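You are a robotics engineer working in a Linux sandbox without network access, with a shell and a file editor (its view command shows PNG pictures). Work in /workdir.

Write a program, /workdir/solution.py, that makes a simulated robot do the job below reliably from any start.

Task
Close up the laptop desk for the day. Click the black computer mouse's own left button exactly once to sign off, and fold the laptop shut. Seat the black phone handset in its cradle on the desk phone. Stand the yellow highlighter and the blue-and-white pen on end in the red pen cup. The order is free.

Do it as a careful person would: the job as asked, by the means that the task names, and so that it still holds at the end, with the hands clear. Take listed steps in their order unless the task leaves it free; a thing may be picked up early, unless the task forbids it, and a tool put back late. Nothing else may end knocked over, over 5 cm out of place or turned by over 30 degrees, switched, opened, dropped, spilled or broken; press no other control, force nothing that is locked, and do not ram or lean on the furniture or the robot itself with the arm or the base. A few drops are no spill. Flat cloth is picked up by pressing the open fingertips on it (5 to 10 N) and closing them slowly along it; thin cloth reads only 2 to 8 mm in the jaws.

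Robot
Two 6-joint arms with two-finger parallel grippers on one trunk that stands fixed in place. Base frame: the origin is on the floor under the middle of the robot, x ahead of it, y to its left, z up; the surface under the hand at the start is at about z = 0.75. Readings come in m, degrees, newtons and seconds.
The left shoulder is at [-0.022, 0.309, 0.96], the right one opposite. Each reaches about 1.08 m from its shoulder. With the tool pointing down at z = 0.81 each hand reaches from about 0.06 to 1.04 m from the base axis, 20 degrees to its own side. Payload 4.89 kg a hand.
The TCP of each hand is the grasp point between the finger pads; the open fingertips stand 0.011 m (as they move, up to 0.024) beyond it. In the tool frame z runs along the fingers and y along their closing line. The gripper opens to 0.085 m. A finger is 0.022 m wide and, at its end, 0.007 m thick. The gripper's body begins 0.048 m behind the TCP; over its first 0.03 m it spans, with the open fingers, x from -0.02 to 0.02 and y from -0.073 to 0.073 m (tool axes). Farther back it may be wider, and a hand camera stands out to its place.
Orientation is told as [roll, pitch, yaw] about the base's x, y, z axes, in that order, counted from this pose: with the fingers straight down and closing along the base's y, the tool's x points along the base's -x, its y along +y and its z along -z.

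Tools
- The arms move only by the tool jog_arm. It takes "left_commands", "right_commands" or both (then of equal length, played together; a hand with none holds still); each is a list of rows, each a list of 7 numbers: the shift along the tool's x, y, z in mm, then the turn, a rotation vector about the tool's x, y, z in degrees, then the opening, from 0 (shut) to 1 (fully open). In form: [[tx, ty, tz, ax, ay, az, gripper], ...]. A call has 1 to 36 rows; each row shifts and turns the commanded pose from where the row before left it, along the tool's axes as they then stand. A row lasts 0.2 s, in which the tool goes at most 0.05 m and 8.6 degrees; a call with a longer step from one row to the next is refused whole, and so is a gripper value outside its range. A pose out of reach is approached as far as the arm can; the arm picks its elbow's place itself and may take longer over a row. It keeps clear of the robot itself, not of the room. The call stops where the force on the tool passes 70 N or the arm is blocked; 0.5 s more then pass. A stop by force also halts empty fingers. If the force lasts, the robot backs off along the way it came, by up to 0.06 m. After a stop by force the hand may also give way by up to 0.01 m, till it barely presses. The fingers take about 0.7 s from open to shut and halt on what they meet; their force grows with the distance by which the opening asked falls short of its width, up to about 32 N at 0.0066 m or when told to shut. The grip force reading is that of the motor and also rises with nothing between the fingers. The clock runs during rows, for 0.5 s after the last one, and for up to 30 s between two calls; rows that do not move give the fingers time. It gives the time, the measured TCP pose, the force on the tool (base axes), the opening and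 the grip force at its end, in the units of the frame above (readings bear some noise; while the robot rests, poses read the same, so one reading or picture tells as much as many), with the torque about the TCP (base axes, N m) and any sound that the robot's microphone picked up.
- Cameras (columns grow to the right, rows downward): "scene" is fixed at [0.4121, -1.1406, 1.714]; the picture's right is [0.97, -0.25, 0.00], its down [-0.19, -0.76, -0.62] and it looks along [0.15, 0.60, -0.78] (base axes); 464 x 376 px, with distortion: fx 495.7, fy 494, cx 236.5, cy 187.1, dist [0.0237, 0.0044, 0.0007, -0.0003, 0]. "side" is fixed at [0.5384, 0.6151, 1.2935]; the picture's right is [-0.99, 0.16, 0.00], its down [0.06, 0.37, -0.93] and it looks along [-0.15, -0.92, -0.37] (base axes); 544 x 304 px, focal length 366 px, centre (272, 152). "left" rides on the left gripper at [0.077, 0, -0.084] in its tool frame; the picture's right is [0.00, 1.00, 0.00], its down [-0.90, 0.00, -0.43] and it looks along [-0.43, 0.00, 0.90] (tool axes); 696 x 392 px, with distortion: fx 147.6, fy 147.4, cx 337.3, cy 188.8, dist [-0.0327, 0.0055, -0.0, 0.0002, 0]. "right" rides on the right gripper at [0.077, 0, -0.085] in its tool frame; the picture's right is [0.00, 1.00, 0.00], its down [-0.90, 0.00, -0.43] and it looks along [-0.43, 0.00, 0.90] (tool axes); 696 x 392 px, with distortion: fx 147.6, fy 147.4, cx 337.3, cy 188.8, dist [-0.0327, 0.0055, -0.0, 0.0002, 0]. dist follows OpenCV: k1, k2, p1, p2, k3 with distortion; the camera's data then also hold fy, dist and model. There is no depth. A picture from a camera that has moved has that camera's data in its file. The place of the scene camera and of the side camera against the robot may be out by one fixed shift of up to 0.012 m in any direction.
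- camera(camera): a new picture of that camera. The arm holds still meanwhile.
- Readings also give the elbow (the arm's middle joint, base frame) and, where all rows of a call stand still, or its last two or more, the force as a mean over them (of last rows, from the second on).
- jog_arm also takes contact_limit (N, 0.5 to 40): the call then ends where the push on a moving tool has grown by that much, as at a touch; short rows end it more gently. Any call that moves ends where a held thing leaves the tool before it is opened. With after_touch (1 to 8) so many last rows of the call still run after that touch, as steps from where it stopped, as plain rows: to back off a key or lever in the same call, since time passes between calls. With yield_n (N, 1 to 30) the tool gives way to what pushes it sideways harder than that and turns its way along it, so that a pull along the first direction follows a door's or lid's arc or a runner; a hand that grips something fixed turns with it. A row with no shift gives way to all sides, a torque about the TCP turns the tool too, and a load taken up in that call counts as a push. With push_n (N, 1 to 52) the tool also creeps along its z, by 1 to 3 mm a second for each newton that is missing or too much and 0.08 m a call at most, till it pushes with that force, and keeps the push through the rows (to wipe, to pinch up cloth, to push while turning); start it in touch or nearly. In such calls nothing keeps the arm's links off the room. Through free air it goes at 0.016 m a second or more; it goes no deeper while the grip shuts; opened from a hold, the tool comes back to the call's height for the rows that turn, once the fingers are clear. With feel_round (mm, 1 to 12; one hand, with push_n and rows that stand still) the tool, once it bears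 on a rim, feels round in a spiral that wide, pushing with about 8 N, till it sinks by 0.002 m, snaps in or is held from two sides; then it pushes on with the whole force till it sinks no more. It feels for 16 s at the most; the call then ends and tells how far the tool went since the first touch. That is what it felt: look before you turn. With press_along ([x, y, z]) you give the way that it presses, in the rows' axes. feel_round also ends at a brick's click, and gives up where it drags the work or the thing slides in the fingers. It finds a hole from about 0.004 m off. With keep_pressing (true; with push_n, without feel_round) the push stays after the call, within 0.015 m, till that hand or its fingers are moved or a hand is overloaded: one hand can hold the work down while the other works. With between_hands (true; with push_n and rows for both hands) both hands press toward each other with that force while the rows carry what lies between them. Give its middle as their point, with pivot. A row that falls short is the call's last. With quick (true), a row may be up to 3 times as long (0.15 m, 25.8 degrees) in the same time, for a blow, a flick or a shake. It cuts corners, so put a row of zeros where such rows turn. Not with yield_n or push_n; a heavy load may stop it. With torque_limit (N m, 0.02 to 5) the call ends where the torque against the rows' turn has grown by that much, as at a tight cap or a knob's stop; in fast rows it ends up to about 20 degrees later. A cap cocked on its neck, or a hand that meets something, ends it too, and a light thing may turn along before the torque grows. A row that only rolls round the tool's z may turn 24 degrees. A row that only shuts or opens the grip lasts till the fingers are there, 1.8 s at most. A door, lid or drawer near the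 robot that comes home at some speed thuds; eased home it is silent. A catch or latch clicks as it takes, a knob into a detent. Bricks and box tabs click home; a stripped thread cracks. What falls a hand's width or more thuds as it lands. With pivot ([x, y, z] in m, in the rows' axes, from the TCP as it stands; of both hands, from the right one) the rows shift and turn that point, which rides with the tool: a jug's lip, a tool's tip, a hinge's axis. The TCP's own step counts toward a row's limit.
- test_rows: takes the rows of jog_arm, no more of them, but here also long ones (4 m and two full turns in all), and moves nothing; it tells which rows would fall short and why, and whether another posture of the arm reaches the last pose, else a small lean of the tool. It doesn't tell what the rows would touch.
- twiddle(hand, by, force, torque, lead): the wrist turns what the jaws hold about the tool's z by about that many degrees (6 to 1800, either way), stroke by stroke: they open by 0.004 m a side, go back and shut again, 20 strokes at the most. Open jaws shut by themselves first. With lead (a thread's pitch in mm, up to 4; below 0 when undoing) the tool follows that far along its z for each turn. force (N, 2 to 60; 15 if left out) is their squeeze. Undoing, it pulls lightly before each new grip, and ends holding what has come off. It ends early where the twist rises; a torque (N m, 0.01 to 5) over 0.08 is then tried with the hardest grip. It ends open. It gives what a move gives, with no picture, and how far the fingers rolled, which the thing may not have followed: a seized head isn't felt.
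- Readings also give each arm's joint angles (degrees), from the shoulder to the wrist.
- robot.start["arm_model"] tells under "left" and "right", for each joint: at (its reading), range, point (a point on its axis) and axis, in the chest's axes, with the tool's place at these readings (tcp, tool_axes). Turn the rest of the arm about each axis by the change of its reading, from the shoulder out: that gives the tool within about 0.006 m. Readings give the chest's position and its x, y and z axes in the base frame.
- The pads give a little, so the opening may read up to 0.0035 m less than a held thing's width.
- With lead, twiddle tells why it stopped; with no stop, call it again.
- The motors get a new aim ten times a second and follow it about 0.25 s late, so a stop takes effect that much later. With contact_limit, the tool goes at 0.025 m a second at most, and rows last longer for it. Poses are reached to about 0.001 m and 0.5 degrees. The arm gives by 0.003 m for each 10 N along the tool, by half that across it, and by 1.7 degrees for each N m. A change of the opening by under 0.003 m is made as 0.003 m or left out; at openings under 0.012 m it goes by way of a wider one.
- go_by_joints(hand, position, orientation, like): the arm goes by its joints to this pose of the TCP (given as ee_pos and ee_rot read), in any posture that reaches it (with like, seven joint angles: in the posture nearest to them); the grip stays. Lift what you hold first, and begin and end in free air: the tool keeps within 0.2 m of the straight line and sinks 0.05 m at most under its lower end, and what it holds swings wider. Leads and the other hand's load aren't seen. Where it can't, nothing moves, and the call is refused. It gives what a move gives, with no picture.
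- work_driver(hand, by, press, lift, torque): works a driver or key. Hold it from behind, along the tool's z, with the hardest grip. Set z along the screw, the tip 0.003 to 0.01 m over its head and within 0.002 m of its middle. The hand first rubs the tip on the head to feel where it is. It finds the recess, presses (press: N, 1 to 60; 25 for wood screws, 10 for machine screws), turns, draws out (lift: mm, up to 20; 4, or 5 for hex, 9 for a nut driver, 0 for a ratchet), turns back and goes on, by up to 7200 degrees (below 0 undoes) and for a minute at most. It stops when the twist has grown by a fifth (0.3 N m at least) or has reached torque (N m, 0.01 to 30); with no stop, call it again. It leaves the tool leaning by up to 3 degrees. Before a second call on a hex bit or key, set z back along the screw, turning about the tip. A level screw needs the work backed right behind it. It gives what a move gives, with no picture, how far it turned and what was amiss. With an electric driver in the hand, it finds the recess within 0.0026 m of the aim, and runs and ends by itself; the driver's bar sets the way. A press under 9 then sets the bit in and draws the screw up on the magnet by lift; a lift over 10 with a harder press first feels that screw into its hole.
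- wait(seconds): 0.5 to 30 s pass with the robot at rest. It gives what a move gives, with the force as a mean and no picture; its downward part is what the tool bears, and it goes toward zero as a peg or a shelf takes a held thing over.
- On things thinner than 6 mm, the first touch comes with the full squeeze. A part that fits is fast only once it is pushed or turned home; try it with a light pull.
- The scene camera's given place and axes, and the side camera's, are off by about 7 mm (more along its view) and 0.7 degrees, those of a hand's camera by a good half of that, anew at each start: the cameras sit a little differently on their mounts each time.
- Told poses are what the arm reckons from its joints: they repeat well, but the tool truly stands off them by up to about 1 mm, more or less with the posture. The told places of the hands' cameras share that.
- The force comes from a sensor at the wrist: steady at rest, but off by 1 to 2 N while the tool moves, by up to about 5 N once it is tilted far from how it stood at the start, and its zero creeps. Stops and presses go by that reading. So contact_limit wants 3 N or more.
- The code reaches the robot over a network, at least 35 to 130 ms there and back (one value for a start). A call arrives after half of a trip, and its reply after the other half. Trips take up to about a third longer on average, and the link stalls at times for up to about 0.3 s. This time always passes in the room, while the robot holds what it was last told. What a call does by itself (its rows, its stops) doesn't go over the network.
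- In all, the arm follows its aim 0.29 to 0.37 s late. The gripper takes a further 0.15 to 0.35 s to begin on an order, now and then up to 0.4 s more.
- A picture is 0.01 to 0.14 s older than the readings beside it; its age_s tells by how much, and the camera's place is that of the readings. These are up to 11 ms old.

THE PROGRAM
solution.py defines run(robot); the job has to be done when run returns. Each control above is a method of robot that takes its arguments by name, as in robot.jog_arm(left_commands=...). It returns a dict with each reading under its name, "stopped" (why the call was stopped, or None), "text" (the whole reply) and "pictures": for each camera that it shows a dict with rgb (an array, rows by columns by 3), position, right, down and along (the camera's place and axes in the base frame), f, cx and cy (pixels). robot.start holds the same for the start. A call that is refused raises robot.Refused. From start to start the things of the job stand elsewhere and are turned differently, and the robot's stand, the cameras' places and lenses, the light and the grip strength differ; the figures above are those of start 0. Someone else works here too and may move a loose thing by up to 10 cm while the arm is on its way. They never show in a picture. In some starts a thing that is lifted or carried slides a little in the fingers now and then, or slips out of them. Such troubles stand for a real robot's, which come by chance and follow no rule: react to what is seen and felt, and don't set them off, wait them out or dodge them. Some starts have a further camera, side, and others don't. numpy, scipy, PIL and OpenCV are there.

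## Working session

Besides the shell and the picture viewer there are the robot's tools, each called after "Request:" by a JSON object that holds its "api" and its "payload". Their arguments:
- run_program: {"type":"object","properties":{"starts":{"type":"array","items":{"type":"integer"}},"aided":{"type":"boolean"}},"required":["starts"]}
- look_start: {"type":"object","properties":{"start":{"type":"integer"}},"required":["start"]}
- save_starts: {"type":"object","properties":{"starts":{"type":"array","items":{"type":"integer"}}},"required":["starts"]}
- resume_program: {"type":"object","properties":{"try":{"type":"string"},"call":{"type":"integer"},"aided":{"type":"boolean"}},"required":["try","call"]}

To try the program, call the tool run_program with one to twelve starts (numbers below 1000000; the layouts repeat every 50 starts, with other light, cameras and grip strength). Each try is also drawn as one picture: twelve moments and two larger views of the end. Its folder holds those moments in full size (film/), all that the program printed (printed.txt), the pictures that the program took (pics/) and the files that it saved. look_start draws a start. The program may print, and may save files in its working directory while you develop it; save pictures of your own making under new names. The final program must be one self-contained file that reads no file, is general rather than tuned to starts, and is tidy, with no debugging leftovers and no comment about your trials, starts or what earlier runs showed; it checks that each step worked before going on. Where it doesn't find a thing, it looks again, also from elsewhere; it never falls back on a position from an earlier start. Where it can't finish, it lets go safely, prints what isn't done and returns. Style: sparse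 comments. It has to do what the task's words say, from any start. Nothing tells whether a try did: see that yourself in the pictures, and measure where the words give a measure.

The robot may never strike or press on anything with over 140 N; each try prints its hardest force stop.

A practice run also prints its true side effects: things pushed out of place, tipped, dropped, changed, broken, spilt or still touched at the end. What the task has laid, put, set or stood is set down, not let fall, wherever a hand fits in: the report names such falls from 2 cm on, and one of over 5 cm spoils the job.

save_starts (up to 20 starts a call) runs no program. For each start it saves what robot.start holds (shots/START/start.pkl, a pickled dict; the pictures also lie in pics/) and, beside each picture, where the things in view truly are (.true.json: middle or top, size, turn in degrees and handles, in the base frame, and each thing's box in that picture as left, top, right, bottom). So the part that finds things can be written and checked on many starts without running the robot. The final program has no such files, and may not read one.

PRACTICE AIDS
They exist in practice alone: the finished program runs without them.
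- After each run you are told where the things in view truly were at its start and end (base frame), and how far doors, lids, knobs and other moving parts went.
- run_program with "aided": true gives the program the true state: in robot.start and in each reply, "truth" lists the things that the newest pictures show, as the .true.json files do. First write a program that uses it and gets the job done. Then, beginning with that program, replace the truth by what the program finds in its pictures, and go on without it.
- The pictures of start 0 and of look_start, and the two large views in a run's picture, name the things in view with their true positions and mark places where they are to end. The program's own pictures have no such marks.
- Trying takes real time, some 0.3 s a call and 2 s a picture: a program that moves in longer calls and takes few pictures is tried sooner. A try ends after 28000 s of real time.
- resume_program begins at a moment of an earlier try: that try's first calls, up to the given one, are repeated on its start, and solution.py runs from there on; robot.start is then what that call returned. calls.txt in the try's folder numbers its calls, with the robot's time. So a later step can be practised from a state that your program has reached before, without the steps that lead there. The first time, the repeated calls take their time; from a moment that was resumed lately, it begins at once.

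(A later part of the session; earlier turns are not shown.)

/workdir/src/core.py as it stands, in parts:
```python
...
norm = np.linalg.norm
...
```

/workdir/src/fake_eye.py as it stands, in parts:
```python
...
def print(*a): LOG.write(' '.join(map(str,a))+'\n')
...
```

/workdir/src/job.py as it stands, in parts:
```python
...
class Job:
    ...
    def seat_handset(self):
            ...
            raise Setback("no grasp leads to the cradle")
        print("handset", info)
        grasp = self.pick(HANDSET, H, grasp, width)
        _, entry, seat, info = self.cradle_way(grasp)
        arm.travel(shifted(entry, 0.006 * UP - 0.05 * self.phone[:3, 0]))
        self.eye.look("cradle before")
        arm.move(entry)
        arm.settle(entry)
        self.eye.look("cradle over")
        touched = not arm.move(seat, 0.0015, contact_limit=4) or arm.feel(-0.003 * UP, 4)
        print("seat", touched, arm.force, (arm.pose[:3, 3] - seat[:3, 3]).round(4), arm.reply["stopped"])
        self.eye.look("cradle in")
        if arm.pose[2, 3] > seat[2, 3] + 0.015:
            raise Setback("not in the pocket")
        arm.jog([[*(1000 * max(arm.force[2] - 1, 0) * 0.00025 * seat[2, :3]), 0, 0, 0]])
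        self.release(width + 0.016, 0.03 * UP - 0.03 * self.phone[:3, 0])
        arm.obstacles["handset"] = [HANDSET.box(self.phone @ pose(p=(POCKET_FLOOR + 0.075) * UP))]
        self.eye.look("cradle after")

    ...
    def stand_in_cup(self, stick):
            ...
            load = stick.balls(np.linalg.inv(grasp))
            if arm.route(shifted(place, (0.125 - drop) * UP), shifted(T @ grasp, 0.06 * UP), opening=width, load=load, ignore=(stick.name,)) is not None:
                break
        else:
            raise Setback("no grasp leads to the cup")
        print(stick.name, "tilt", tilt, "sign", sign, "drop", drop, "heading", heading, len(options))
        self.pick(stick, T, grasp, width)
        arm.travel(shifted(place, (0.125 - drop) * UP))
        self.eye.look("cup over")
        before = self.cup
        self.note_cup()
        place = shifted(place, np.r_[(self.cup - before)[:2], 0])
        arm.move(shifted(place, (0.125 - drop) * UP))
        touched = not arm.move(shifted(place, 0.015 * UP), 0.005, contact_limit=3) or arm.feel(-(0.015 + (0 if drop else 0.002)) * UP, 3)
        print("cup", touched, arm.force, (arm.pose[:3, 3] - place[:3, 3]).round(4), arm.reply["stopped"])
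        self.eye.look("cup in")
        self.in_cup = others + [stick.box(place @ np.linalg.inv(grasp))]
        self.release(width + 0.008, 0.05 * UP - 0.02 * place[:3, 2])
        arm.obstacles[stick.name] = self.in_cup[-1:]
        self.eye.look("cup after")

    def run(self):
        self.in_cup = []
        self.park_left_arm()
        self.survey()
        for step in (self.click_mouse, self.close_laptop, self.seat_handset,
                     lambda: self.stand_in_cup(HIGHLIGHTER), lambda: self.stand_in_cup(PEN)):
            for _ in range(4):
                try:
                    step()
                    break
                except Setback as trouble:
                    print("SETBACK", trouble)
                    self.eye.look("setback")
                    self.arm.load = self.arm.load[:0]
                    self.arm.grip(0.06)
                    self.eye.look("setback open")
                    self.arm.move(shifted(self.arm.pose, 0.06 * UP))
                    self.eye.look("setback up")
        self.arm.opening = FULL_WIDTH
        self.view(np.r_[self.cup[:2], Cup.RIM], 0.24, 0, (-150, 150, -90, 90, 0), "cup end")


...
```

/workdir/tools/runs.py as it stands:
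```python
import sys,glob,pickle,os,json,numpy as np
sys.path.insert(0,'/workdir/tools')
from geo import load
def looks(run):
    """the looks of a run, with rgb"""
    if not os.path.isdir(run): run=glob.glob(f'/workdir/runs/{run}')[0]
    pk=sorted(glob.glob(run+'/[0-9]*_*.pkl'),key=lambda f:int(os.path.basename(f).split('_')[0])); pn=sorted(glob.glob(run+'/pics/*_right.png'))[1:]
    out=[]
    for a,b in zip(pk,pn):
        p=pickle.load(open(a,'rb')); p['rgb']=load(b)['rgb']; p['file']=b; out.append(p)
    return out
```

Request:
{"api": "run_program", "payload": {"starts": [3,4,5,6,7,8,9,11,12,13], "aided": true}}

```text
start 3: the program ran to its end; ended at 262 s after 151 calls; force stops 0; side effects: none; picture: runs/009_start3/film.png
truly, at the start (base frame, m): computer mouse left key middle [0.407, -0.527, 0.784], slid to -0.0 (shut 0.0, open 0.002); phone handset middle [0.518, -0.599, 0.825], turned 131.0 degrees; phone cradle top [0.839, -0.803, 0.762], turned -140.0 degrees; laptop lid middle [0.866, -0.51, 0.879], turned to 75.0 degrees (shut 0.0, open 125.0); highlighter middle [0.364, -0.319, 0.758], turned 178.0 degrees; pen cup middle [0.362, -0.178, 0.803], turned 35.0 degrees; pen middle [0.36, -0.01, 0.755], turned -180.0 degrees; laser copier power key middle [0.556, -0.775, 0.988], slid to -0.0 (shut 0.0, open 0.003); task lamp head middle [0.713, -0.625, 1.356], turned to -0.0 degrees (shut -30.0, open 40.0); computer mouse right key middle [0.418, -0.547, 0.784], slid to -0.0 (shut 0.0, open 0.002); computer mouse middle [0.39, -0.55, 0.771], turned -60.0 degrees; laser copier scan key middle [0.388, -0.909, 0.988], slid to -0.0 (shut 0.0, open 0.003); mouse mat middle [0.385, -0.51, 0.751], turned -80.0 degrees;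 laser copier copy key middle [0.353, -0.937, 0.988], slid to -0.0 (shut 0.0, open 0.003)
truly, at the end (base frame, m): computer mouse left key middle [0.407, -0.527, 0.784], slid to -0.0 (shut 0.0, open 0.002); phone handset middle [0.839, -0.802, 0.837], turned -140.0 degrees; phone cradle top [0.839, -0.803, 0.762], turned -140.0 degrees; laptop lid middle [0.785, -0.51, 0.775], turned to -0.0 degrees (shut 0.0, open 125.0); highlighter middle [0.368, -0.183, 0.799], turned -40.0 degrees; pen cup middle [0.362, -0.178, 0.803], turned 35.0 degrees; pen middle [0.349, -0.153, 0.824], turned 80.0 degrees; highlighter cap middle [0.368, -0.183, 0.768], turned -40.0 degrees; keyboard space key middle [0.51, -0.071, 0.767], slid to -0.0 (shut 0.0, open 0.003); keyboard right alt key middle [0.533, -0.148, 0.767], slid to -0.0 (shut 0.0, open 0.003); keyboard n key middle [0.533, -0.077, 0.768], slid to -0.0 (shut 0.0, open 0.003); keyboard alt key middle [0.486, 0.007, 0.767], slid to -0.0 (shut 0.0, open 0.003); keyboard m key middle [0.539, -0.096, 0.768], slid to -0.0 (shut 0.0, open 0.003); keyboard b key middle [0.528, -0.059, 0.768], slid to -0.0 (shut 0.0, open 0.003); keyboard right ctrl key middle [0.543, -0.18, 0.767], slid to -0.0 (shut 0.0, open 0.003); keyboard comma key middle [0.544, -0.114, 0.768], slid to -0.0 (shut 0.0, open 0.003)
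truly, parts that move: computer mouse left key slides from 0 (shut) to 2 (open) mm: -0 at the start, -0 to -0 on the way, -0 at the end; laptop lid turns from 0 (shut) to 125 (open) degrees: 75 at the start, -0 to 75 on the way, -0 at the end; laser copier power key slides from 0 (shut) to 3 (open) mm: -0 at the start, -0 to -0 on the way, -0 at the end; task lamp head turns from -30 (shut) to 40 (open) degrees: -0 at the start, -0 to -0 on the way, -0 at the end; computer mouse right key slides from 0 (shut) to 2 (open) mm: -0 at the start, -0 to -0 on the way, -0 at the end; laser copier scan key slides from 0 (shut) to 3 (open) mm: -0 at the start, -0 to -0 on the way, -0 at the end; laser copier copy key slides from 0 (shut) to 3 (open) mm: -0 at the start, -0 to -0 on the way, -0 at the end; keyboard pad plus key slides from 0 (shut) to 3 (open) mm: -0 at the start, -0 to -0 on the way, -0 at the end

start 4: the program ran to its end; ended at 249 s after 150 calls; force stops 0; side effects: none; picture: runs/009_start4/film.png
truly, at the start (base frame, m): computer mouse left key middle [0.407, -0.527, 0.784], slid to -0.0 (shut 0.0, open 0.002); phone handset middle [0.526, -0.447, 0.825], turned -127.0 degrees; phone cradle top [0.839, -0.803, 0.762], turned -140.0 degrees; laptop lid middle [0.866, -0.51, 0.879], turned to 75.0 degrees (shut 0.0, open 125.0); highlighter middle [0.364, -0.319, 0.758], turned 178.0 degrees; pen cup middle [0.343, -0.221, 0.803], turned -95.0 degrees; pen middle [0.36, -0.01, 0.755], turned -180.0 degrees; computer mouse right key middle [0.418, -0.547, 0.784], slid to -0.0 (shut 0.0, open 0.002); computer mouse middle [0.39, -0.55, 0.771], turned -60.0 degrees; laser copier power key middle [0.556, -0.775, 0.988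], slid to -0.0 (shut 0.0, open 0.003); mouse mat middle [0.385, -0.51, 0.751], turned -80.0 degrees; highlighter cap middle [0.333, -0.318, 0.758], turned 178.0 degrees; task lamp head middle [0.713, -0.625, 1.356], turned to -0.0 degrees (shut -30.0, open 40.0)
truly, at the end (base frame, m): computer mouse left key middle [0.407, -0.527, 0.784], slid to -0.0 (shut 0.0, open 0.002); phone handset middle [0.842, -0.809, 0.867], turned -149.0 degrees; phone cradle top [0.839, -0.803, 0.762], turned -140.0 degrees; laptop lid middle [0.78, -0.51, 0.775], turned to -0.0 degrees (shut 0.0, open 125.0); highlighter middle [0.352, -0.235, 0.799], turned -60.0 degrees; pen cup middle [0.343, -0.221, 0.803], turned -95.0 degrees; pen middle [0.328, -0.197, 0.824], turned -147.0 degrees; highlighter cap middle [0.348, -0.228, 0.77], turned -60.0 degrees; keyboard right ctrl key middle [0.543, -0.18, 0.767], slid to -0.0 (shut 0.0, open 0.003); keyboard right alt key middle [0.533, -0.148, 0.767], slid to -0.0 (shut 0.0, open 0.003); keyboard left key middle [0.554, -0.216, 0.767], slid to -0.0 (shut 0.0, open 0.003); keyboard down key middle [0.56, -0.235, 0.767], slid to -0.0 (shut 0.0, open 0.003); keyboard right key middle [0.565, -0.253, 0.767], slid to -0.0 (shut 0.0, open 0.003); keyboard right shift key middle [0.563, -0.176, 0.768], slid to -0.0 (shut 0.0, open 0.003); keyboard slash key middle [0.555, -0.15, 0.768], slid to -0.0 (shut 0.0, open 0.003); keyboard space key middle [0.51, -0.071, 0.767], slid to -0.0 (shut 0.0, open 0.003)
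truly, parts that move: computer mouse left key slides from 0 (shut) to 2 (open) mm: -0 at the start, -0 to -0 on the way, -0 at the end; laptop lid turns from 0 (shut) to 125 (open) degrees: 75 at the start, -0 to 75 on the way, -0 at the end; computer mouse right key slides from 0 (shut) to 2 (open) mm: -0 at the start, -0 to -0 on the way, -0 at the end; laser copier power key slides from 0 (shut) to 3 (open) mm: -0 at the start, -0 to -0 on the way, -0 at the end; task lamp head turns from -30 (shut) to 40 (open) degrees: -0 at the start, -0 to -0 on the way, -0 at the end; laser copier scan key slides from 0 (shut) to 3 (open) mm: -0 at the start, -0 to -0 on the way, -0 at the end; desk stapler arm turns from 0 (shut) to 8 (open) degrees: -0 at the start, -0 to -0 on the way, -0 at the end; copier toner door turns from 0 (shut) to 90 (open) degrees: 0 at the start, 0 to 0 on the way, 0 at the end

start 5: the program ran to its end; ended at 200 s after 111 calls; force stops 0; side effects: none; picture: runs/009_start5/film.png
truly, at the start (base frame, m): computer mouse left key middle [0.407, -0.527, 0.784], slid to -0.0 (shut 0.0, open 0.002); phone handset middle [0.46, -0.67, 0.825], turned 94.0 degrees; phone cradle top [0.839, -0.803, 0.762], turned -140.0 degrees; laptop lid middle [0.866, -0.51, 0.879], turned to 75.0 degrees (shut 0.0, open 125.0); highlighter middle [0.364, -0.319, 0.758], turned 178.0 degrees; pen cup middle [0.276, -0.061, 0.803], turned 27.0 degrees; pen middle [0.36, -0.01, 0.755], turned -180.0 degrees; laser copier power key middle [0.556, -0.775, 0.988], slid to -0.0 (shut 0.0, open 0.003); computer mouse right key middle [0.418, -0.547, 0.784], slid to -0.0 (shut 0.0, open 0.002); task lamp head middle [0.713, -0.625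, 1.356], turned to -0.0 degrees (shut -30.0, open 40.0); computer mouse middle [0.39, -0.55, 0.771], turned -60.0 degrees; keyboard c key middle [0.517, -0.023, 0.768], slid to -0.0 (shut 0.0, open 0.003); keyboard v key middle [0.522, -0.041, 0.768], slid to -0.0 (shut 0.0, open 0.003); keyboard x key middle [0.511, -0.005, 0.768], slid to -0.0 (shut 0.0, open 0.003); keyboard alt key middle [0.486, 0.007, 0.767], slid to -0.0 (shut 0.0, open 0.003); keyboard space key middle [0.51, -0.071, 0.767], slid to -0.0 (shut 0.0, open 0.003)
truly, at the end (base frame, m): computer mouse left key middle [0.407, -0.527, 0.784], slid to -0.0 (shut 0.0, open 0.002); phone handset middle [0.837, -0.803, 0.837], turned 37.0 degrees; phone cradle top [0.839, -0.803, 0.762], turned -140.0 degrees; laptop lid middle [0.784, -0.51, 0.775], turned to -0.0 degrees (shut 0.0, open 125.0); highlighter middle [0.272, -0.044, 0.799], turned 100.0 degrees; pen cup middle [0.276, -0.061, 0.803], turned 27.0 degrees; pen middle [0.291, -0.086, 0.824], turned 27.0 degrees; highlighter cap middle [0.273, -0.051, 0.77], turned 100.0 degrees; keyboard ctrl key middle [0.476, 0.038, 0.767], slid to -0.0 (shut 0.0, open 0.003); keyboard alt key middle [0.486, 0.007, 0.767], slid to -0.0 (shut 0.0, open 0.003); keyboard shift key middle [0.497, 0.043, 0.768], slid to -0.0 (shut 0.0, open 0.003); keyboard z key middle [0.505, 0.013, 0.768], slid to -0.0 (shut 0.0, open 0.003); keyboard x key middle [0.511, -0.005, 0.768], slid to -0.0 (shut 0.0, open 0.003); keyboard space key middle [0.51, -0.071, 0.767], slid to -0.0 (shut 0.0, open 0.003); keyboard c key middle [0.517, -0.023, 0.768], slid to -0.0 (shut 0.0, open 0.003); keyboard v key middle [0.522, -0.041, 0.768], slid to -0.0 (shut 0.0, open 0.003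)
truly, parts that move: computer mouse left key slides from 0 (shut) to 2 (open) mm: -0 at the start, -0 to -0 on the way, -0 at the end; laptop lid turns from 0 (shut) to 125 (open) degrees: 75 at the start, -0 to 75 on the way, -0 at the end; laser copier power key slides from 0 (shut) to 3 (open) mm: -0 at the start, -0 to -0 on the way, -0 at the end; computer mouse right key slides from 0 (shut) to 2 (open) mm: -0 at the start, -0 to -0 on the way, -0 at the end; task lamp head turns from -30 (shut) to 40 (open) degrees: -0 at the start, -0 to -0 on the way, -0 at the end; keyboard c key slides from 0 (shut) to 3 (open) mm: -0 at the start, -0 to -0 on the way, -0 at the end; keyboard v key slides from 0 (shut) to 3 (open) mm: -0 at the start, -0 to -0 on the way, -0 at the end; keyboard x key slides from 0 (shut) to 3 (open) mm: -0 at the start, -0 to -0 on the way, -0 at the end

start 6: the program ran to its end; ended at 261 s after 150 calls; force stops 0; side effects: none; picture: runs/009_start6/film.png
truly, at the start (base frame, m): computer mouse left key middle [0.407, -0.577, 0.784], slid to -0.0 (shut 0.0, open 0.002); phone handset middle [0.641, -0.578, 0.825], turned -86.0 degrees; phone cradle top [0.839, -0.853, 0.762], turned -140.0 degrees; laptop lid middle [0.866, -0.56, 0.879], turned to 75.0 degrees (shut 0.0, open 125.0); highlighter middle [0.364, -0.369, 0.758], turned 178.0 degrees; pen cup middle [0.368, -0.226, 0.803], turned -35.0 degrees; pen middle [0.36, -0.06, 0.755], turned -180.0 degrees; keyboard alt key middle [0.486, -0.043, 0.767], slid to -0.0 (shut 0.0, open 0.003); keyboard ctrl key middle [0.476, -0.012, 0.767], slid to -0.0 (shut 0.0, open 0.003); keyboard z key middle [0.505, -0.037, 0.768], slid to -0.0 (shut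 0.0, open 0.003); keyboard x key middle [0.511, -0.055, 0.768], slid to -0.0 (shut 0.0, open 0.003); keyboard shift key middle [0.497, -0.007, 0.768], slid to -0.0 (shut 0.0, open 0.003); keyboard c key middle [0.517, -0.073, 0.768], slid to -0.0 (shut 0.0, open 0.003); keyboard space key middle [0.51, -0.121, 0.767], slid to -0.0 (shut 0.0, open 0.003); keyboard v key middle [0.522, -0.091, 0.768], slid to -0.0 (shut 0.0, open 0.003); keyboard a key middle [0.523, -0.023, 0.769], slid to -0.0 (shut 0.0, open 0.003)
truly, at the end (base frame, m): computer mouse left key middle [0.407, -0.578, 0.784], slid to -0.0 (shut 0.0, open 0.002); phone handset middle [0.837, -0.854, 0.837], turned -142.0 degrees; phone cradle top [0.839, -0.853, 0.762], turned -140.0 degrees; laptop lid middle [0.748, -0.563, 0.775], turned to -0.0 degrees (shut 0.0, open 125.0); highlighter middle [0.381, -0.234, 0.799], turned -40.0 degrees; pen cup middle [0.368, -0.226, 0.803], turned -35.0 degrees; pen middle [0.353, -0.201, 0.824], turned -147.0 degrees; highlighter cap middle [0.374, -0.228, 0.77], turned -40.0 degrees; keyboard right alt key middle [0.533, -0.198, 0.767], slid to -0.0 (shut 0.0, open 0.003); keyboard right ctrl key middle [0.543, -0.23, 0.767], slid to -0.0 (shut 0.0, open 0.003); keyboard space key middle [0.51, -0.121, 0.767], slid to -0.0 (shut 0.0, open 0.003); keyboard left key middle [0.554, -0.266, 0.767], slid to -0.0 (shut 0.0, open 0.003); keyboard point key middle [0.55, -0.182, 0.768], slid to -0.0 (shut 0.0, open 0.003); keyboard down key middle [0.56, -0.285, 0.767], slid to -0.0 (shut 0.0, open 0.003); keyboard slash key middle [0.555, -0.2, 0.768], slid to -0.0 (shut 0.0, open 0.003); keyboard comma key middle [0.544, -0.164, 0.768], slid to -0.0 (shut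 0.0, open 0.003)
truly, parts that move: computer mouse left key slides from 0 (shut) to 2 (open) mm: -0 at the start, -0 to -0 on the way, -0 at the end; laptop lid turns from 0 (shut) to 125 (open) degrees: 75 at the start, -0 to 75 on the way, -0 at the end; keyboard alt key slides from 0 (shut) to 3 (open) mm: -0 at the start, -0 to -0 on the way, -0 at the end; keyboard ctrl key slides from 0 (shut) to 3 (open) mm: -0 at the start, -0 to -0 on the way, -0 at the end; keyboard z key slides from 0 (shut) to 3 (open) mm: -0 at the start, -0 to -0 on the way, -0 at the end; keyboard x key slides from 0 (shut) to 3 (open) mm: -0 at the start, -0 to -0 on the way, -0 at the end; keyboard shift key slides from 0 (shut) to 3 (open) mm: -0 at the start, -0 to -0 on the way, -0 at the end; keyboard c key slides from 0 (shut) to 3 (open) mm: -0 at the start, -0 to -0 on the way, -0 at the end

start 7: the program ran to its end; ended at 205 s after 112 calls; force stops 0; side effects: none; picture: runs/009_start7/film.png
truly, at the start (base frame, m): computer mouse left key middle [0.457, -0.578, 0.784], slid to -0.0 (shut 0.0, open 0.002); phone handset middle [0.501, -0.731, 0.825], turned 56.0 degrees; phone cradle top [0.889, -0.854, 0.762], turned -140.0 degrees; laptop lid middle [0.916, -0.56, 0.879], turned to 75.0 degrees (shut 0.0, open 125.0); highlighter middle [0.413, -0.369, 0.758], turned 178.0 degrees; pen cup middle [0.325, -0.228, 0.803], turned 141.0 degrees; pen middle [0.41, -0.06, 0.755], turned 180.0 degrees; task lamp head middle [0.762, -0.675, 1.356], turned to -0.0 degrees (shut -30.0, open 40.0); computer mouse right key middle [0.468, -0.597, 0.784], slid to -0.0 (shut 0.0, open 0.002)
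truly, at the end (base frame, m): computer mouse left key middle [0.457, -0.578, 0.784], slid to -0.0 (shut 0.0, open 0.002); phone handset middle [0.886, -0.854, 0.837], turned 37.0 degrees; phone cradle top [0.889, -0.854, 0.762], turned -140.0 degrees; laptop lid middle [0.835, -0.56, 0.775], turned to -0.0 degrees (shut 0.0, open 125.0); highlighter middle [0.329, -0.244, 0.799], turned -80.0 degrees; pen cup middle [0.325, -0.228, 0.803], turned 141.0 degrees; pen middle [0.31, -0.204, 0.824], turned -146.0 degrees; highlighter cap middle [0.327, -0.235, 0.77], turned -80.0 degrees; keyboard right alt key middle [0.583, -0.198, 0.767], slid to -0.0 (shut 0.0, open 0.003); keyboard space key middle [0.56, -0.121, 0.767], slid to -0.0 (shut 0.0, open 0.003); keyboard right ctrl key middle [0.593, -0.23, 0.767], slid to -0.0 (shut 0.0, open 0.003); keyboard left key middle [0.604, -0.267, 0.767], slid to -0.0 (shut 0.0, open 0.003); keyboard comma key middle [0.594, -0.164, 0.768], slid to -0.0 (shut 0.0, open 0.003); keyboard m key middle [0.589, -0.146, 0.768], slid to -0.0 (shut 0.0, open 0.003); keyboard point key middle [0.6, -0.182, 0.768], slid to -0.0 (shut 0.0, open 0.003); keyboard n key middle [0.583, -0.128, 0.768], slid to -0.0 (shut 0.0, open 0.003)
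truly, parts that move: computer mouse left key slides from 0 (shut) to 2 (open) mm: -0 at the start, -0 to -0 on the way, -0 at the end; laptop lid turns from 0 (shut) to 125 (open) degrees: 75 at the start, -0 to 75 on the way, -0 at the end; task lamp head turns from -30 (shut) to 40 (open) degrees: -0 at the start, -0 to -0 on the way, -0 at the end; computer mouse right key slides from 0 (shut) to 2 (open) mm: -0 at the start, -0 to -0 on the way, -0 at the end; laser copier power key slides from 0 (shut) to 3 (open) mm: -0 at the start, -0 to -0 on the way, -0 at the end; keyboard pad plus key slides from 0 (shut) to 3 (open) mm: -0 at the start, -0 to -0 on the way, -0 at the end; keyboard pad point key slides from 0 (shut) to 3 (open) mm: -0 at the start, -0 to -0 on the way, -0 at the end; keyboard pad zero key slides from 0 (shut) to 3 (open) mm: -0 at the start, -0 to -0 on the way, -0 at the end

start 8: the program ran to its end; ended at 202 s after 109 calls; force stops 0; side effects: none; picture: runs/009_start8/film.png
truly, at the start (base frame, m): computer mouse left key middle [0.457, -0.577, 0.784], slid to -0.0 (shut 0.0, open 0.002); phone handset middle [0.645, -0.57, 0.825], turned -21.0 degrees; phone cradle top [0.889, -0.853, 0.762], turned -140.0 degrees; laptop lid middle [0.916, -0.56, 0.879], turned to 75.0 degrees (shut 0.0, open 125.0); highlighter middle [0.414, -0.369, 0.758], turned 178.0 degrees; pen cup middle [0.347, -0.285, 0.803], turned -85.0 degrees; pen middle [0.41, -0.06, 0.755], turned -180.0 degrees; keyboard alt key middle [0.536, -0.043, 0.767], slid to -0.0 (shut 0.0, open 0.003); keyboard ctrl key middle [0.526, -0.012, 0.767], slid to -0.0 (shut 0.0, open 0.003); keyboard z key middle [0.555, -0.037, 0.768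], slid to -0.0 (shut 0.0, open 0.003); keyboard shift key middle [0.547, -0.007, 0.768], slid to -0.0 (shut 0.0, open 0.003); keyboard x key middle [0.561, -0.055, 0.768], slid to -0.0 (shut 0.0, open 0.003); keyboard c key middle [0.567, -0.073, 0.768], slid to -0.0 (shut 0.0, open 0.003); keyboard space key middle [0.56, -0.121, 0.767], slid to -0.0 (shut 0.0, open 0.003); keyboard v key middle [0.572, -0.091, 0.768], slid to -0.0 (shut 0.0, open 0.003); keyboard a key middle [0.573, -0.023, 0.769], slid to -0.0 (shut 0.0, open 0.003)
truly, at the end (base frame, m): computer mouse left key middle [0.457, -0.577, 0.784], slid to -0.0 (shut 0.0, open 0.002); phone handset middle [0.887, -0.853, 0.837], turned 37.0 degrees; phone cradle top [0.889, -0.853, 0.762], turned -140.0 degrees; laptop lid middle [0.811, -0.561, 0.775], turned to -0.0 degrees (shut 0.0, open 125.0); highlighter middle [0.343, -0.3, 0.799], turned -100.0 degrees; pen cup middle [0.347, -0.285, 0.803], turned -85.0 degrees; pen middle [0.342, -0.257, 0.824], turned -165.0 degrees; highlighter cap middle [0.345, -0.291, 0.77], turned -100.0 degrees; mouse mat middle [0.435, -0.56, 0.751], turned -80.0 degrees; keyboard right ctrl key middle [0.593, -0.23, 0.767], slid to -0.0 (shut 0.0, open 0.003); keyboard right alt key middle [0.583, -0.198, 0.767], slid to -0.0 (shut 0.0, open 0.003); keyboard left key middle [0.604, -0.266, 0.767], slid to -0.0 (shut 0.0, open 0.003); keyboard down key middle [0.61, -0.285, 0.767], slid to -0.0 (shut 0.0, open 0.003); computer mouse right key middle [0.468, -0.597, 0.784], slid to -0.0 (shut 0.0, open 0.002); computer mouse middle [0.44, -0.6, 0.771], turned -60.0 degrees; keyboard right key middle [0.615, -0.303, 0.767], slid to -0.0 (shut 0.0, open 0.003)
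truly, parts that move: computer mouse left key slides from 0 (shut) to 2 (open) mm: -0 at the start, -0 to -0 on the way, -0 at the end; laptop lid turns from 0 (shut) to 125 (open) degrees: 75 at the start, -0 to 75 on the way, -0 at the end; keyboard alt key slides from 0 (shut) to 3 (open) mm: -0 at the start, -0 to -0 on the way, -0 at the end; keyboard ctrl key slides from 0 (shut) to 3 (open) mm: -0 at the start, -0 to -0 on the way, -0 at the end; keyboard z key slides from 0 (shut) to 3 (open) mm: -0 at the start, -0 to -0 on the way, -0 at the end; keyboard shift key slides from 0 (shut) to 3 (open) mm: -0 at the start, -0 to -0 on the way, -0 at the end; keyboard x key slides from 0 (shut) to 3 (open) mm: -0 at the start, -0 to -0 on the way, -0 at the end; keyboard c key slides from 0 (shut) to 3 (open) mm: -0 at the start, -0 to -0 on the way, -0 at the end

start 9: the program ran to its end; ended at 198 s after 110 calls; force stops 0; side effects: none; picture: runs/009_start9/film.png
truly, at the start (base frame, m): computer mouse left key middle [0.407, -0.527, 0.784], slid to -0.0 (shut 0.0, open 0.002); phone handset middle [0.555, -0.6, 0.825], turned -53.0 degrees; phone cradle top [0.839, -0.803, 0.762], turned -140.0 degrees; laptop lid middle [0.866, -0.51, 0.879], turned to 75.0 degrees (shut 0.0, open 125.0); highlighter middle [0.364, -0.319, 0.758], turned 178.0 degrees; pen cup middle [0.27, -0.171, 0.803], turned -22.0 degrees; pen middle [0.36, -0.01, 0.755], turned -180.0 degrees; laser copier scan key middle [0.388, -0.909, 0.988], slid to -0.0 (shut 0.0, open 0.003); laser copier copy key middle [0.353, -0.937, 0.988], slid to -0.0 (shut 0.0, open 0.003); laser copier power key middle [0.556, -0.775, 0.988], slid to -0.0 (shut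 0.0, open 0.003); copier toner door middle [0.458, -0.868, 0.848], turned to 0.0 degrees (shut 0.0, open 90.0); wad of bills middle [0.572, -0.979, 1.052], turned -149.0 degrees; desk stapler arm middle [0.368, -0.79, 0.791], turned to -0.0 degrees (shut 0.0, open 8.0); laser copier lid middle [0.567, -1.005, 1.014], turned to -0.0 degrees (shut 0.0, open 75.0); charging lead middle [0.322, -0.776, 0.752]; desk stapler middle [0.372, -0.787, 0.767], turned -55.0 degrees
truly, at the end (base frame, m): computer mouse left key middle [0.407, -0.528, 0.784], slid to -0.0 (shut 0.0, open 0.002); phone handset middle [0.837, -0.804, 0.837], turned -143.0 degrees; phone cradle top [0.839, -0.803, 0.762], turned -140.0 degrees; laptop lid middle [0.781, -0.51, 0.775], turned to -0.0 degrees (shut 0.0, open 125.0); highlighter middle [0.277, -0.186, 0.799], turned -60.0 degrees; pen cup middle [0.27, -0.171, 0.803], turned -22.0 degrees; pen middle [0.248, -0.154, 0.824], turned -126.0 degrees; highlighter cap middle [0.273, -0.179, 0.77], turned -60.0 degrees; keyboard space key middle [0.51, -0.071, 0.767], slid to -0.0 (shut 0.0, open 0.003); keyboard alt key middle [0.486, 0.007, 0.767], slid to -0.0 (shut 0.0, open 0.003); keyboard ctrl key middle [0.476, 0.038, 0.767], slid to -0.0 (shut 0.0, open 0.003); keyboard right alt key middle [0.533, -0.148, 0.767], slid to -0.0 (shut 0.0, open 0.003); keyboard v key middle [0.522, -0.041, 0.768], slid to -0.0 (shut 0.0, open 0.003); keyboard b key middle [0.528, -0.059, 0.768], slid to -0.0 (shut 0.0, open 0.003); keyboard c key middle [0.517, -0.023, 0.768], slid to -0.0 (shut 0.0, open 0.003); keyboard n key middle [0.533, -0.077, 0.768], slid to -0.0 (shut 0.0, open 0.003)
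truly, parts that move: computer mouse left key slides from 0 (shut) to 2 (open) mm: -0 at the start, -0 to -0 on the way, -0 at the end; laptop lid turns from 0 (shut) to 125 (open) degrees: 75 at the start, -0 to 75 on the way, -0 at the end; laser copier scan key slides from 0 (shut) to 3 (open) mm: -0 at the start, -0 to -0 on the way, -0 at the end; laser copier copy key slides from 0 (shut) to 3 (open) mm: -0 at the start, -0 to -0 on the way, -0 at the end; laser copier power key slides from 0 (shut) to 3 (open) mm: -0 at the start, -0 to -0 on the way, -0 at the end; copier toner door turns from 0 (shut) to 90 (open) degrees: 0 at the start, 0 to 0 on the way, 0 at the end; desk stapler arm turns from 0 (shut) to 8 (open) degrees: -0 at the start, -0 to -0 on the way, -0 at the end; laser copier lid turns from 0 (shut) to 75 (open) degrees: -0 at the start, -0 to -0 on the way, -0 at the end

start 11: the program ran to its end; ended at 198 s after 108 calls; force stops 0; side effects: none; picture: runs/009_start11/film.png
truly, at the start (base frame, m): computer mouse left key middle [0.407, -0.577, 0.784], slid to -0.0 (shut 0.0, open 0.002); phone handset middle [0.535, -0.636, 0.825], turned -159.0 degrees; phone cradle top [0.839, -0.853, 0.762], turned -140.0 degrees; laptop lid middle [0.866, -0.56, 0.879], turned to 75.0 degrees (shut 0.0, open 125.0); highlighter middle [0.364, -0.369, 0.758], turned 178.0 degrees; pen cup middle [0.263, -0.066, 0.803], turned -90.0 degrees; pen middle [0.36, -0.06, 0.755], turned -180.0 degrees; laser copier scan key middle [0.388, -0.959, 0.988], slid to -0.0 (shut 0.0, open 0.003); laser copier copy key middle [0.353, -0.987, 0.988], slid to -0.0 (shut 0.0, open 0.003); laser copier power key middle [0.556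, -0.825, 0.988], slid to -0.0 (shut 0.0, open 0.003); wad of bills middle [0.572, -1.029, 1.052], turned -149.0 degrees; copier toner door middle [0.458, -0.918, 0.848], turned to 0.0 degrees (shut 0.0, open 90.0); keyboard alt key middle [0.486, -0.043, 0.767], slid to -0.0 (shut 0.0, open 0.003); keyboard ctrl key middle [0.476, -0.012, 0.767], slid to -0.0 (shut 0.0, open 0.003); keyboard z key middle [0.505, -0.037, 0.768], slid to -0.0 (shut 0.0, open 0.003); keyboard x key middle [0.511, -0.055, 0.768], slid to -0.0 (shut 0.0, open 0.003)
truly, at the end (base frame, m): computer mouse left key middle [0.407, -0.578, 0.784], slid to -0.0 (shut 0.0, open 0.002); phone handset middle [0.838, -0.853, 0.837], turned -145.0 degrees; phone cradle top [0.839, -0.853, 0.762], turned -140.0 degrees; laptop lid middle [0.785, -0.56, 0.775], turned to -0.0 degrees (shut 0.0, open 125.0); highlighter middle [0.26, -0.05, 0.799], turned 99.0 degrees; pen cup middle [0.263, -0.066, 0.803], turned -90.0 degrees; pen middle [0.277, -0.09, 0.824], turned 34.0 degrees; highlighter cap middle [0.262, -0.059, 0.77], turned 99.0 degrees; keyboard ctrl key middle [0.476, -0.012, 0.767], slid to -0.0 (shut 0.0, open 0.003); keyboard alt key middle [0.486, -0.043, 0.767], slid to -0.0 (shut 0.0, open 0.003); keyboard shift key middle [0.497, -0.007, 0.768], slid to -0.0 (shut 0.0, open 0.003); keyboard z key middle [0.505, -0.037, 0.768], slid to -0.0 (shut 0.0, open 0.003); keyboard x key middle [0.511, -0.055, 0.768], slid to -0.0 (shut 0.0, open 0.003); keyboard caps key middle [0.515, 0.002, 0.769], slid to -0.0 (shut 0.0, open 0.003); keyboard c key middle [0.517, -0.073, 0.768], slid to -0.0 (shut 0.0, open 0.003); keyboard a key middle [0.523, -0.023, 0.769], slid to -0.0 (shut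 0.0, open 0.003)
truly, parts that move: computer mouse left key slides from 0 (shut) to 2 (open) mm: -0 at the start, -0 to -0 on the way, -0 at the end; laptop lid turns from 0 (shut) to 125 (open) degrees: 75 at the start, -0 to 75 on the way, -0 at the end; laser copier scan key slides from 0 (shut) to 3 (open) mm: -0 at the start, -0 to -0 on the way, -0 at the end; laser copier copy key slides from 0 (shut) to 3 (open) mm: -0 at the start, -0 to -0 on the way, -0 at the end; laser copier power key slides from 0 (shut) to 3 (open) mm: -0 at the start, -0 to -0 on the way, -0 at the end; copier toner door turns from 0 (shut) to 90 (open) degrees: 0 at the start, 0 to 0 on the way, 0 at the end; keyboard alt key slides from 0 (shut) to 3 (open) mm: -0 at the start, -0 to -0 on the way, -0 at the end; keyboard ctrl key slides from 0 (shut) to 3 (open) mm: -0 at the start, -0 to -0 on the way, -0 at the end

start 12: the program ran to its end; ended at 196 s after 106 calls; force stops 0; side effects: none; picture: runs/009_start12/film.png
truly, at the start (base frame, m): computer mouse left key middle [0.457, -0.578, 0.784], slid to -0.0 (shut 0.0, open 0.002); phone handset middle [0.577, -0.748, 0.825], turned -171.0 degrees; phone cradle top [0.889, -0.854, 0.762], turned -140.0 degrees; laptop lid middle [0.916, -0.56, 0.879], turned to 75.0 degrees (shut 0.0, open 125.0); highlighter middle [0.413, -0.369, 0.758], turned 178.0 degrees; pen cup middle [0.408, -0.223, 0.803], turned 4.0 degrees; pen middle [0.41, -0.06, 0.755], turned 180.0 degrees; keyboard alt key middle [0.536, -0.044, 0.767], slid to -0.0 (shut 0.0, open 0.003); keyboard ctrl key middle [0.526, -0.012, 0.767], slid to -0.0 (shut 0.0, open 0.003); keyboard z key middle [0.555, -0.037,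 0.768], slid to -0.0 (shut 0.0, open 0.003); keyboard shift key middle [0.547, -0.008, 0.768], slid to -0.0 (shut 0.0, open 0.003); keyboard x key middle [0.561, -0.055, 0.768], slid to -0.0 (shut 0.0, open 0.003); keyboard c key middle [0.567, -0.073, 0.768], slid to -0.0 (shut 0.0, open 0.003); keyboard a key middle [0.573, -0.024, 0.769], slid to -0.0 (shut 0.0, open 0.003); keyboard caps key middle [0.565, 0.002, 0.769], slid to -0.0 (shut 0.0, open 0.003); keyboard s key middle [0.578, -0.042, 0.769], slid to -0.0 (shut 0.0, open 0.003)
truly, at the end (base frame, m): computer mouse left key middle [0.457, -0.578, 0.784], slid to -0.0 (shut 0.0, open 0.002); phone handset middle [0.886, -0.854, 0.837], turned -144.0 degrees; phone cradle top [0.889, -0.854, 0.762], turned -140.0 degrees; laptop lid middle [0.835, -0.56, 0.775], turned to -0.0 degrees (shut 0.0, open 125.0); highlighter middle [0.42, -0.234, 0.799], turned -41.0 degrees; pen cup middle [0.408, -0.223, 0.803], turned 4.0 degrees; pen middle [0.394, -0.199, 0.824], turned -151.0 degrees; highlighter cap middle [0.414, -0.228, 0.77], turned -41.0 degrees; keyboard right alt key middle [0.583, -0.198, 0.767], slid to -0.0 (shut 0.0, open 0.003); keyboard right ctrl key middle [0.593, -0.23, 0.767], slid to -0.0 (shut 0.0, open 0.003); keyboard space key middle [0.56, -0.121, 0.767], slid to -0.0 (shut 0.0, open 0.003); keyboard left key middle [0.604, -0.267, 0.767], slid to -0.0 (shut 0.0, open 0.003); keyboard point key middle [0.6, -0.182, 0.768], slid to -0.0 (shut 0.0, open 0.003); keyboard comma key middle [0.594, -0.164, 0.768], slid to -0.0 (shut 0.0, open 0.003); keyboard slash key middle [0.605, -0.2, 0.768], slid to -0.0 (shut 0.0, open 0.003); keyboard down key middle [0.61, -0.285, 0.767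], slid to -0.0 (shut 0.0, open 0.003)
truly, parts that move: computer mouse left key slides from 0 (shut) to 2 (open) mm: -0 at the start, -0 to -0 on the way, -0 at the end; laptop lid turns from 0 (shut) to 125 (open) degrees: 75 at the start, -0 to 75 on the way, -0 at the end; keyboard alt key slides from 0 (shut) to 3 (open) mm: -0 at the start, -0 to -0 on the way, -0 at the end; keyboard ctrl key slides from 0 (shut) to 3 (open) mm: -0 at the start, -0 to -0 on the way, -0 at the end; keyboard z key slides from 0 (shut) to 3 (open) mm: -0 at the start, -0 to -0 on the way, -0 at the end; keyboard shift key slides from 0 (shut) to 3 (open) mm: -0 at the start, -0 to -0 on the way, -0 at the end; keyboard x key slides from 0 (shut) to 3 (open) mm: -0 at the start, -0 to -0 on the way, -0 at the end; keyboard c key slides from 0 (shut) to 3 (open) mm: -0 at the start, -0 to -0 on the way, -0 at the end

start 13: the program ran to its end; ended at 202 s after 113 calls; force stops 0; side effects: none; picture: runs/009_start13/film.png
truly, at the start (base frame, m): computer mouse left key middle [0.407, -0.527, 0.784], slid to -0.0 (shut 0.0, open 0.002); phone handset middle [0.584, -0.54, 0.825], turned -3.0 degrees; phone cradle top [0.839, -0.803, 0.762], turned -140.0 degrees; laptop lid middle [0.866, -0.51, 0.879], turned to 75.0 degrees (shut 0.0, open 125.0); highlighter middle [0.364, -0.319, 0.758], turned 178.0 degrees; pen cup middle [0.337, -0.16, 0.803], turned -98.0 degrees; pen middle [0.36, -0.01, 0.755], turned -180.0 degrees; laser copier power key middle [0.556, -0.775, 0.988], slid to -0.0 (shut 0.0, open 0.003); computer mouse right key middle [0.418, -0.547, 0.784], slid to -0.0 (shut 0.0, open 0.002); computer mouse middle [0.39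, -0.55, 0.771], turned -60.0 degrees; task lamp head middle [0.713, -0.625, 1.356], turned to -0.0 degrees (shut -30.0, open 40.0); mouse mat middle [0.385, -0.51, 0.751], turned -80.0 degrees; keyboard pad plus key middle [0.59, -0.334, 0.767], slid to -0.0 (shut 0.0, open 0.003); keyboard pad point key middle [0.585, -0.316, 0.767], slid to -0.0 (shut 0.0, open 0.003); keyboard pad minus key middle [0.61, -0.328, 0.768], slid to -0.0 (shut 0.0, open 0.003); keyboard pad three key middle [0.604, -0.31, 0.768], slid to -0.0 (shut 0.0, open 0.003)
truly, at the end (base frame, m): computer mouse left key middle [0.407, -0.527, 0.784], slid to -0.0 (shut 0.0, open 0.002); phone handset middle [0.839, -0.803, 0.837], turned 39.0 degrees; phone cradle top [0.839, -0.803, 0.762], turned -140.0 degrees; laptop lid middle [0.785, -0.51, 0.775], turned to -0.0 degrees (shut 0.0, open 125.0); highlighter middle [0.348, -0.17, 0.799], turned -41.0 degrees; pen cup middle [0.336, -0.159, 0.803], turned -99.0 degrees; pen middle [0.323, -0.135, 0.824], turned -150.0 degrees; highlighter cap middle [0.342, -0.164, 0.77], turned -41.0 degrees; keyboard space key middle [0.51, -0.071, 0.767], slid to -0.0 (shut 0.0, open 0.003); keyboard alt key middle [0.486, 0.007, 0.767], slid to -0.0 (shut 0.0, open 0.003); keyboard right alt key middle [0.533, -0.148, 0.767], slid to -0.0 (shut 0.0, open 0.003); keyboard b key middle [0.528, -0.059, 0.768], slid to -0.0 (shut 0.0, open 0.003); keyboard v key middle [0.522, -0.041, 0.768], slid to -0.0 (shut 0.0, open 0.003); keyboard n key middle [0.533, -0.077, 0.768], slid to -0.0 (shut 0.0, open 0.003); keyboard c key middle [0.517, -0.023, 0.768], slid to -0.0 (shut 0.0, open 0.003); keyboard ctrl key middle [0.476, 0.038, 0.767], slid to -0.0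 (shut 0.0, open 0.003)
truly, parts that move: computer mouse left key slides from 0 (shut) to 2 (open) mm: -0 at the start, -0 to -0 on the way, -0 at the end; laptop lid turns from 0 (shut) to 125 (open) degrees: 75 at the start, -0 to 75 on the way, -0 at the end; laser copier power key slides from 0 (shut) to 3 (open) mm: -0 at the start, -0 to -0 on the way, -0 at the end; computer mouse right key slides from 0 (shut) to 2 (open) mm: -0 at the start, -0 to -0 on the way, -0 at the end; task lamp head turns from -30 (shut) to 40 (open) degrees: -0 at the start, -0 to -0 on the way, -0 at the end; keyboard pad plus key slides from 0 (shut) to 3 (open) mm: -0 at the start, -0 to -0 on the way, -0 at the end; keyboard pad point key slides from 0 (shut) to 3 (open) mm: -0 at the start, -0 to -0 on the way, -0 at the end; keyboard pad minus key slides from 0 (shut) to 3 (open) mm: -0 at the start, -0 to -0 on the way, -0 at the end
```

```bash
cd /workdir
for n in 3 4 5 6 7 8 9 11 12 13; do echo "== $n"; grep -vE "^look|^handset|^highlighter|^pen|^grip|^touch|HEARD click|mouse: None click" runs/009_start$n/log.txt | sed 's/stopped in row/row/; s/the force on the tool.*//; s/; the commanded pose.*one//' | cut -c1-170; done
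```

```text
== 3
lid None [-0.5  1.2  5.1]
lid True [-1.3  1.1  0. ] [-3.03277748e-05 -2.00000000e-04 -5.67124757e-03]
  STOP row 4 (right hand): the held thing left the tool; the comma [0.5177, -0.5995, 0.947] 97.2
SETBACK lost the handset: row 4 (right hand): the held thing left the tool 0.0319
seat True [0.  0.2 0.6] [-0.0008 -0.0004 -0.0003] row 4 (right hand): 
cup True [-0.5  0.6  0.1] [-0.001   0.0007  0.0019] row 16 (right hand): 
  STOP row 4 (right hand): the held thing left the tool; the comma [0.3604, 0.0452, 0.8361] 215.0
SETBACK lost the pen: row 4 (right hand): the held thing left the tool 0.0
cup False [1.7 0.2 1. ] [-0.0015  0.0004  0.0003] None
== 4
lid None [ 4.4  1.5 10.5]
lid True [-1.4  0.8  1. ] [ 0.00136967 -0.0002     -0.00537125]
seat True [-1.   0.4  1. ] [0.0006 0.0013 0.0385] row 3 (right hand): 
SETBACK not in the pocket
  moved phone handset [ 0.841 -0.798  0.871] -> [ 0.842 -0.807  0.868] -140.0 -148.0 11 tcp [0.8458, -0.7966, 0.9385] 105.6
SETBACK handset lies {'name': 'phone handset', 'centre': [0.842, -0.809, 0.867], 'size': [0.046, 0.026, 0.15], 'yaw': -149.0, 'tilt': 12, 'foot_top_z': [0.79, 0.944]}
SETBACK handset lies {'name': 'phone handset', 'centre': [0.842, -0.809, 0.867], 'size': [0.046, 0.026, 0.15], 'yaw': -149.0, 'tilt': 12, 'foot_top_z': [0.79, 0.944]}
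SETBACK handset lies {'name': 'phone handset', 'centre': [0.842, -0.809, 0.867], 'size': [0.046, 0.026, 0.15], 'yaw': -149.0, 'tilt': 12, 'foot_top_z': [0.79, 0.944]}
  STOP row 4 (right hand): the held thing left the tool; the comma [0.4011, -0.3195, 0.8318] 149.8
SETBACK lost the highlighter: row 4 (right hand): the held thing left the tool 0.0
cup True [-0.5  1.1  1.6] [-0.0004  0.001   0.0007] row 16 (right hand): 
cup False [-0.7 -1.  -1. ] [-0.0005  0.0005 -0.0002] None
== 5
lid None [3.  0.8 6.9]
lid True [-0.3  0.1  0.5] [ 6.96722252e-05 -8.00000000e-04 -4.67124757e-03]
seat True [-0.2  0.1  0.3] [0.0009 0.0012 0.0119] row 21 (right hand): 
cup True [0.2 0.1 0.1] [-0.0003 -0.0001 -0.0012] row 18 (right hand): 
cup False [ 0.4 -0.4 -0.5] [ 0.0008 -0.0004 -0.0004] None
== 6
lid None [-3.  -4.6 15.6]
lid False [-6.1 -3.7 20.3] [-0.00073033 -0.0012     -0.00467125]
  STOP row 4 (right hand): the held thing left the tool; the comma [0.6256, -0.5809, 0.9473] 98.2
SETBACK lost the handset: row 4 (right hand): the held thing left the tool 0.0172
seat True [-0.4 -0.3  1.1] [-0.0007 -0.0015  0.0006] row 26 (right hand): 
  HEARD thud 164.2
SETBACK lost the highlighter: None 0.0184
cup True [ 0.3 -0.2  2.6] [ 0.0004 -0.      0.005 ] row 13 (right hand): 
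cup False [ 0.   2.6 -0.5] [-0.0003  0.0004 -0.0001] None
== 7
lid None [2.6 0.7 4.7]
lid True [0.8 0.1 0. ] [ 0.00106967 -0.0003     -0.00477125]
seat True [-1.   1.   0.4] [-0.      0.0003  0.0005] row 4 (right hand): 
  moved phone handset [ 0.89  -0.853  0.838] -> [ 0.886 -0.854  0.837] 40.0 37.0 0 tcp [0.8784, -0.8224, 0.9289] 112.7
cup False [-1.4  1.5 -0.5] [ 0.0008  0.0007 -0.0015] None
cup False [ 2.1 -1.6 -0.9] [ 0.0001 -0.0007 -0.0004] None
== 8
lid None [-3.7 -3.2 11.9]
lid True [-1.5  0.   3.6] [-0.00023033 -0.0019     -0.00387125]
seat True [-0.3  0.3  0.8] [-0.0002  0.0001  0.0008] row 4 (right hand): 
  moved phone handset [ 0.891 -0.851  0.838] -> [ 0.887 -0.853  0.837] 40.0 37.0 0 tcp [0.878, -0.8202, 0.9311] 110.7
cup False [-0.2  0.7  0.2] [ 0.0003  0.0019 -0.0019] None
cup False [ 0.7 -0.9 -0.3] [-0.0002  0.     -0.001 ] None
== 9
lid None [ 4.1  1.6 10.7]
lid True [0.4 0.9 1.1] [ 0.00156967 -0.0002     -0.00417125]
seat True [0.  0.1 0.5] [0.0004 0.0003 0.001 ] row 4 (right hand): 
cup True [ 0.6 -0.2  0.7] [-0.0007  0.0005 -0.0019] row 18 (right hand): 
cup False [0.2 0.5 1.5] [-0.     -0.0002  0.0006] None
== 11
lid None [ 3.5 -0.3  6.3]
lid True [ 1.4  0.4 -0.6] [ 0.00076967 -0.0002     -0.00447125]
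seat True [ 0.5  0.2 -1.3] [0.0008 0.0002 0.0005] row 26 (right hand): 
cup True [-0.4  0.1  0.1] [ 0.0004 -0.0011 -0.0019] row 18 (right hand): 
cup False [ 2.9  0.8 -1.3] [ 0.0005 -0.0008 -0.0011] None
== 12
lid None [ 1.6 -0.9  4.5]
lid True [-0.5 -0.2  0.9] [ 5.69672225e-04 -1.00000000e-04 -4.77124757e-03]
seat True [-0.2 -0.2  0.4] [ 0.0007 -0.0003  0.0005] row 4 (right hand): 
  moved phone handset [ 0.891 -0.853  0.838] -> [ 0.886 -0.854  0.837] -140.0 -144.0 0 tcp [0.8793, -0.8213, 0.9304] 104.7
cup False [-0.4 -0.5  0.4] [-0.0007  0.0007 -0.0023] None
cup False [ 0.2 -0.5 -0.2] [ 0.0001 -0.0011 -0.0017] None
== 13
lid None [ 3.1 -2.7  4.6]
lid True [ 1.3 -2.4  0.1] [ 0.00066967 -0.0003     -0.00497125]
seat True [-0.3  0.6  1.4] [-0.0005 -0.0004 -0.0003] row 4 (right hand): 
cup True [ 0.5 -0.9  1.6] [-0.001   0.0008 -0.0021] row 18 (right hand): 
cup False [ 1.8  1.5 -2.7] [-0.0004  0.0012 -0.0004] None
```

```bash
cd /workdir && cat > v/t.py <<'E'
import sys; sys.path.insert(0,'tools')
from runs import *; from mont import mont
np.set_printoptions(precision=1,suppress=True)
for r in sorted(glob.glob('runs/00[89]_*')):
    L=looks(r); out=[]; held=None; last={}
    for p in L:
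        for k in('phone handset','highlighter','pen','pen cup','computer mouse','laptop'):
            t=p['truth'].get(k)
            if t and k in last and k!=held and np.linalg.norm(np.subtract(t['centre'],last[k]))>.008: out.append(f"MOVED {k} {last[k]}->{t['centre']} at {p['tag']}")
            if t: last[k]=t['centre']
        if p['tag'].endswith(' shut') and 'laptop' not in p['tag']:
            held={'handset':'phone handset'}.get(p['tag'][:-5],p['tag'][:-5]); c0=(np.linalg.inv(p['pose'])@[*p['truth'][held]['centre'],1])[:3]; s=held+':'
        elif held:
            t=p['truth'][held]; c=(np.linalg.inv(p['pose'])@[*t['centre'],1])[:3]
            if p['tag'] in('cradle after','cup after','setback up'): out.append(s+(f" fell to {t['centre']} tilt {t['tilt']} yaw {t['yaw']}" if 'setb' in p['tag'] else '')); held=None
            elif p['tag'] in('cradle over','cup over') or 'lifted' in p['tag']: s+=f" {(c-c0)*1000}"
    print(r); print('   '+'\n   '.join(o for o in out if 'MOVED' in o or 'fell' in o or max(abs(float(x)) for x in o.split(':')[1].replace('[',' ').replace(']',' ').split())>2.2))
E
python3 v/t.py
```

```text
runs/008_start0
   
runs/008_start1
   phone handset: [ 1.  -0.   2.2] [1.6 0.8 4.9]
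runs/008_start2
   phone handset: [-0.2 -0.6  0.4] [-0.4 -0.3  5.8]
runs/009_start11
   
runs/009_start12
   
runs/009_start13
   
runs/009_start3
   phone handset: [ 1.9  1.2 59.7] fell to [0.52, -0.599, 0.825] tilt 0 yaw 131.0
   pen: [-45.9 -19.2  39.7] fell to [0.379, 0.0, 0.755] tilt 90 yaw 4.0
runs/009_start4
   phone handset: [-0.  0.  0.] [ 1.4 -1.2  5.5] fell to [0.842, -0.809, 0.867] tilt 12 yaw -149.0
   highlighter: [-57.3   1.7  20.3] fell to [0.374, -0.317, 0.758] tilt 90 yaw 5.0
runs/009_start5
   phone handset: [-0.6  0.7  0.4] [-0.7  0.1  9.4]
runs/009_start6
   MOVED phone handset [0.641, -0.578, 0.825]->[0.626, -0.581, 0.825] at laptop shut
   phone handset: [ 6.2 -4.4 60.1] fell to [0.625, -0.586, 0.825] tilt 0 yaw -83.0
   highlighter: [-49.5   0.8  24. ] fell to [0.365, -0.368, 0.758] tilt 90 yaw 5.0
runs/009_start7
   
runs/009_start8
   
runs/009_start9
   
```

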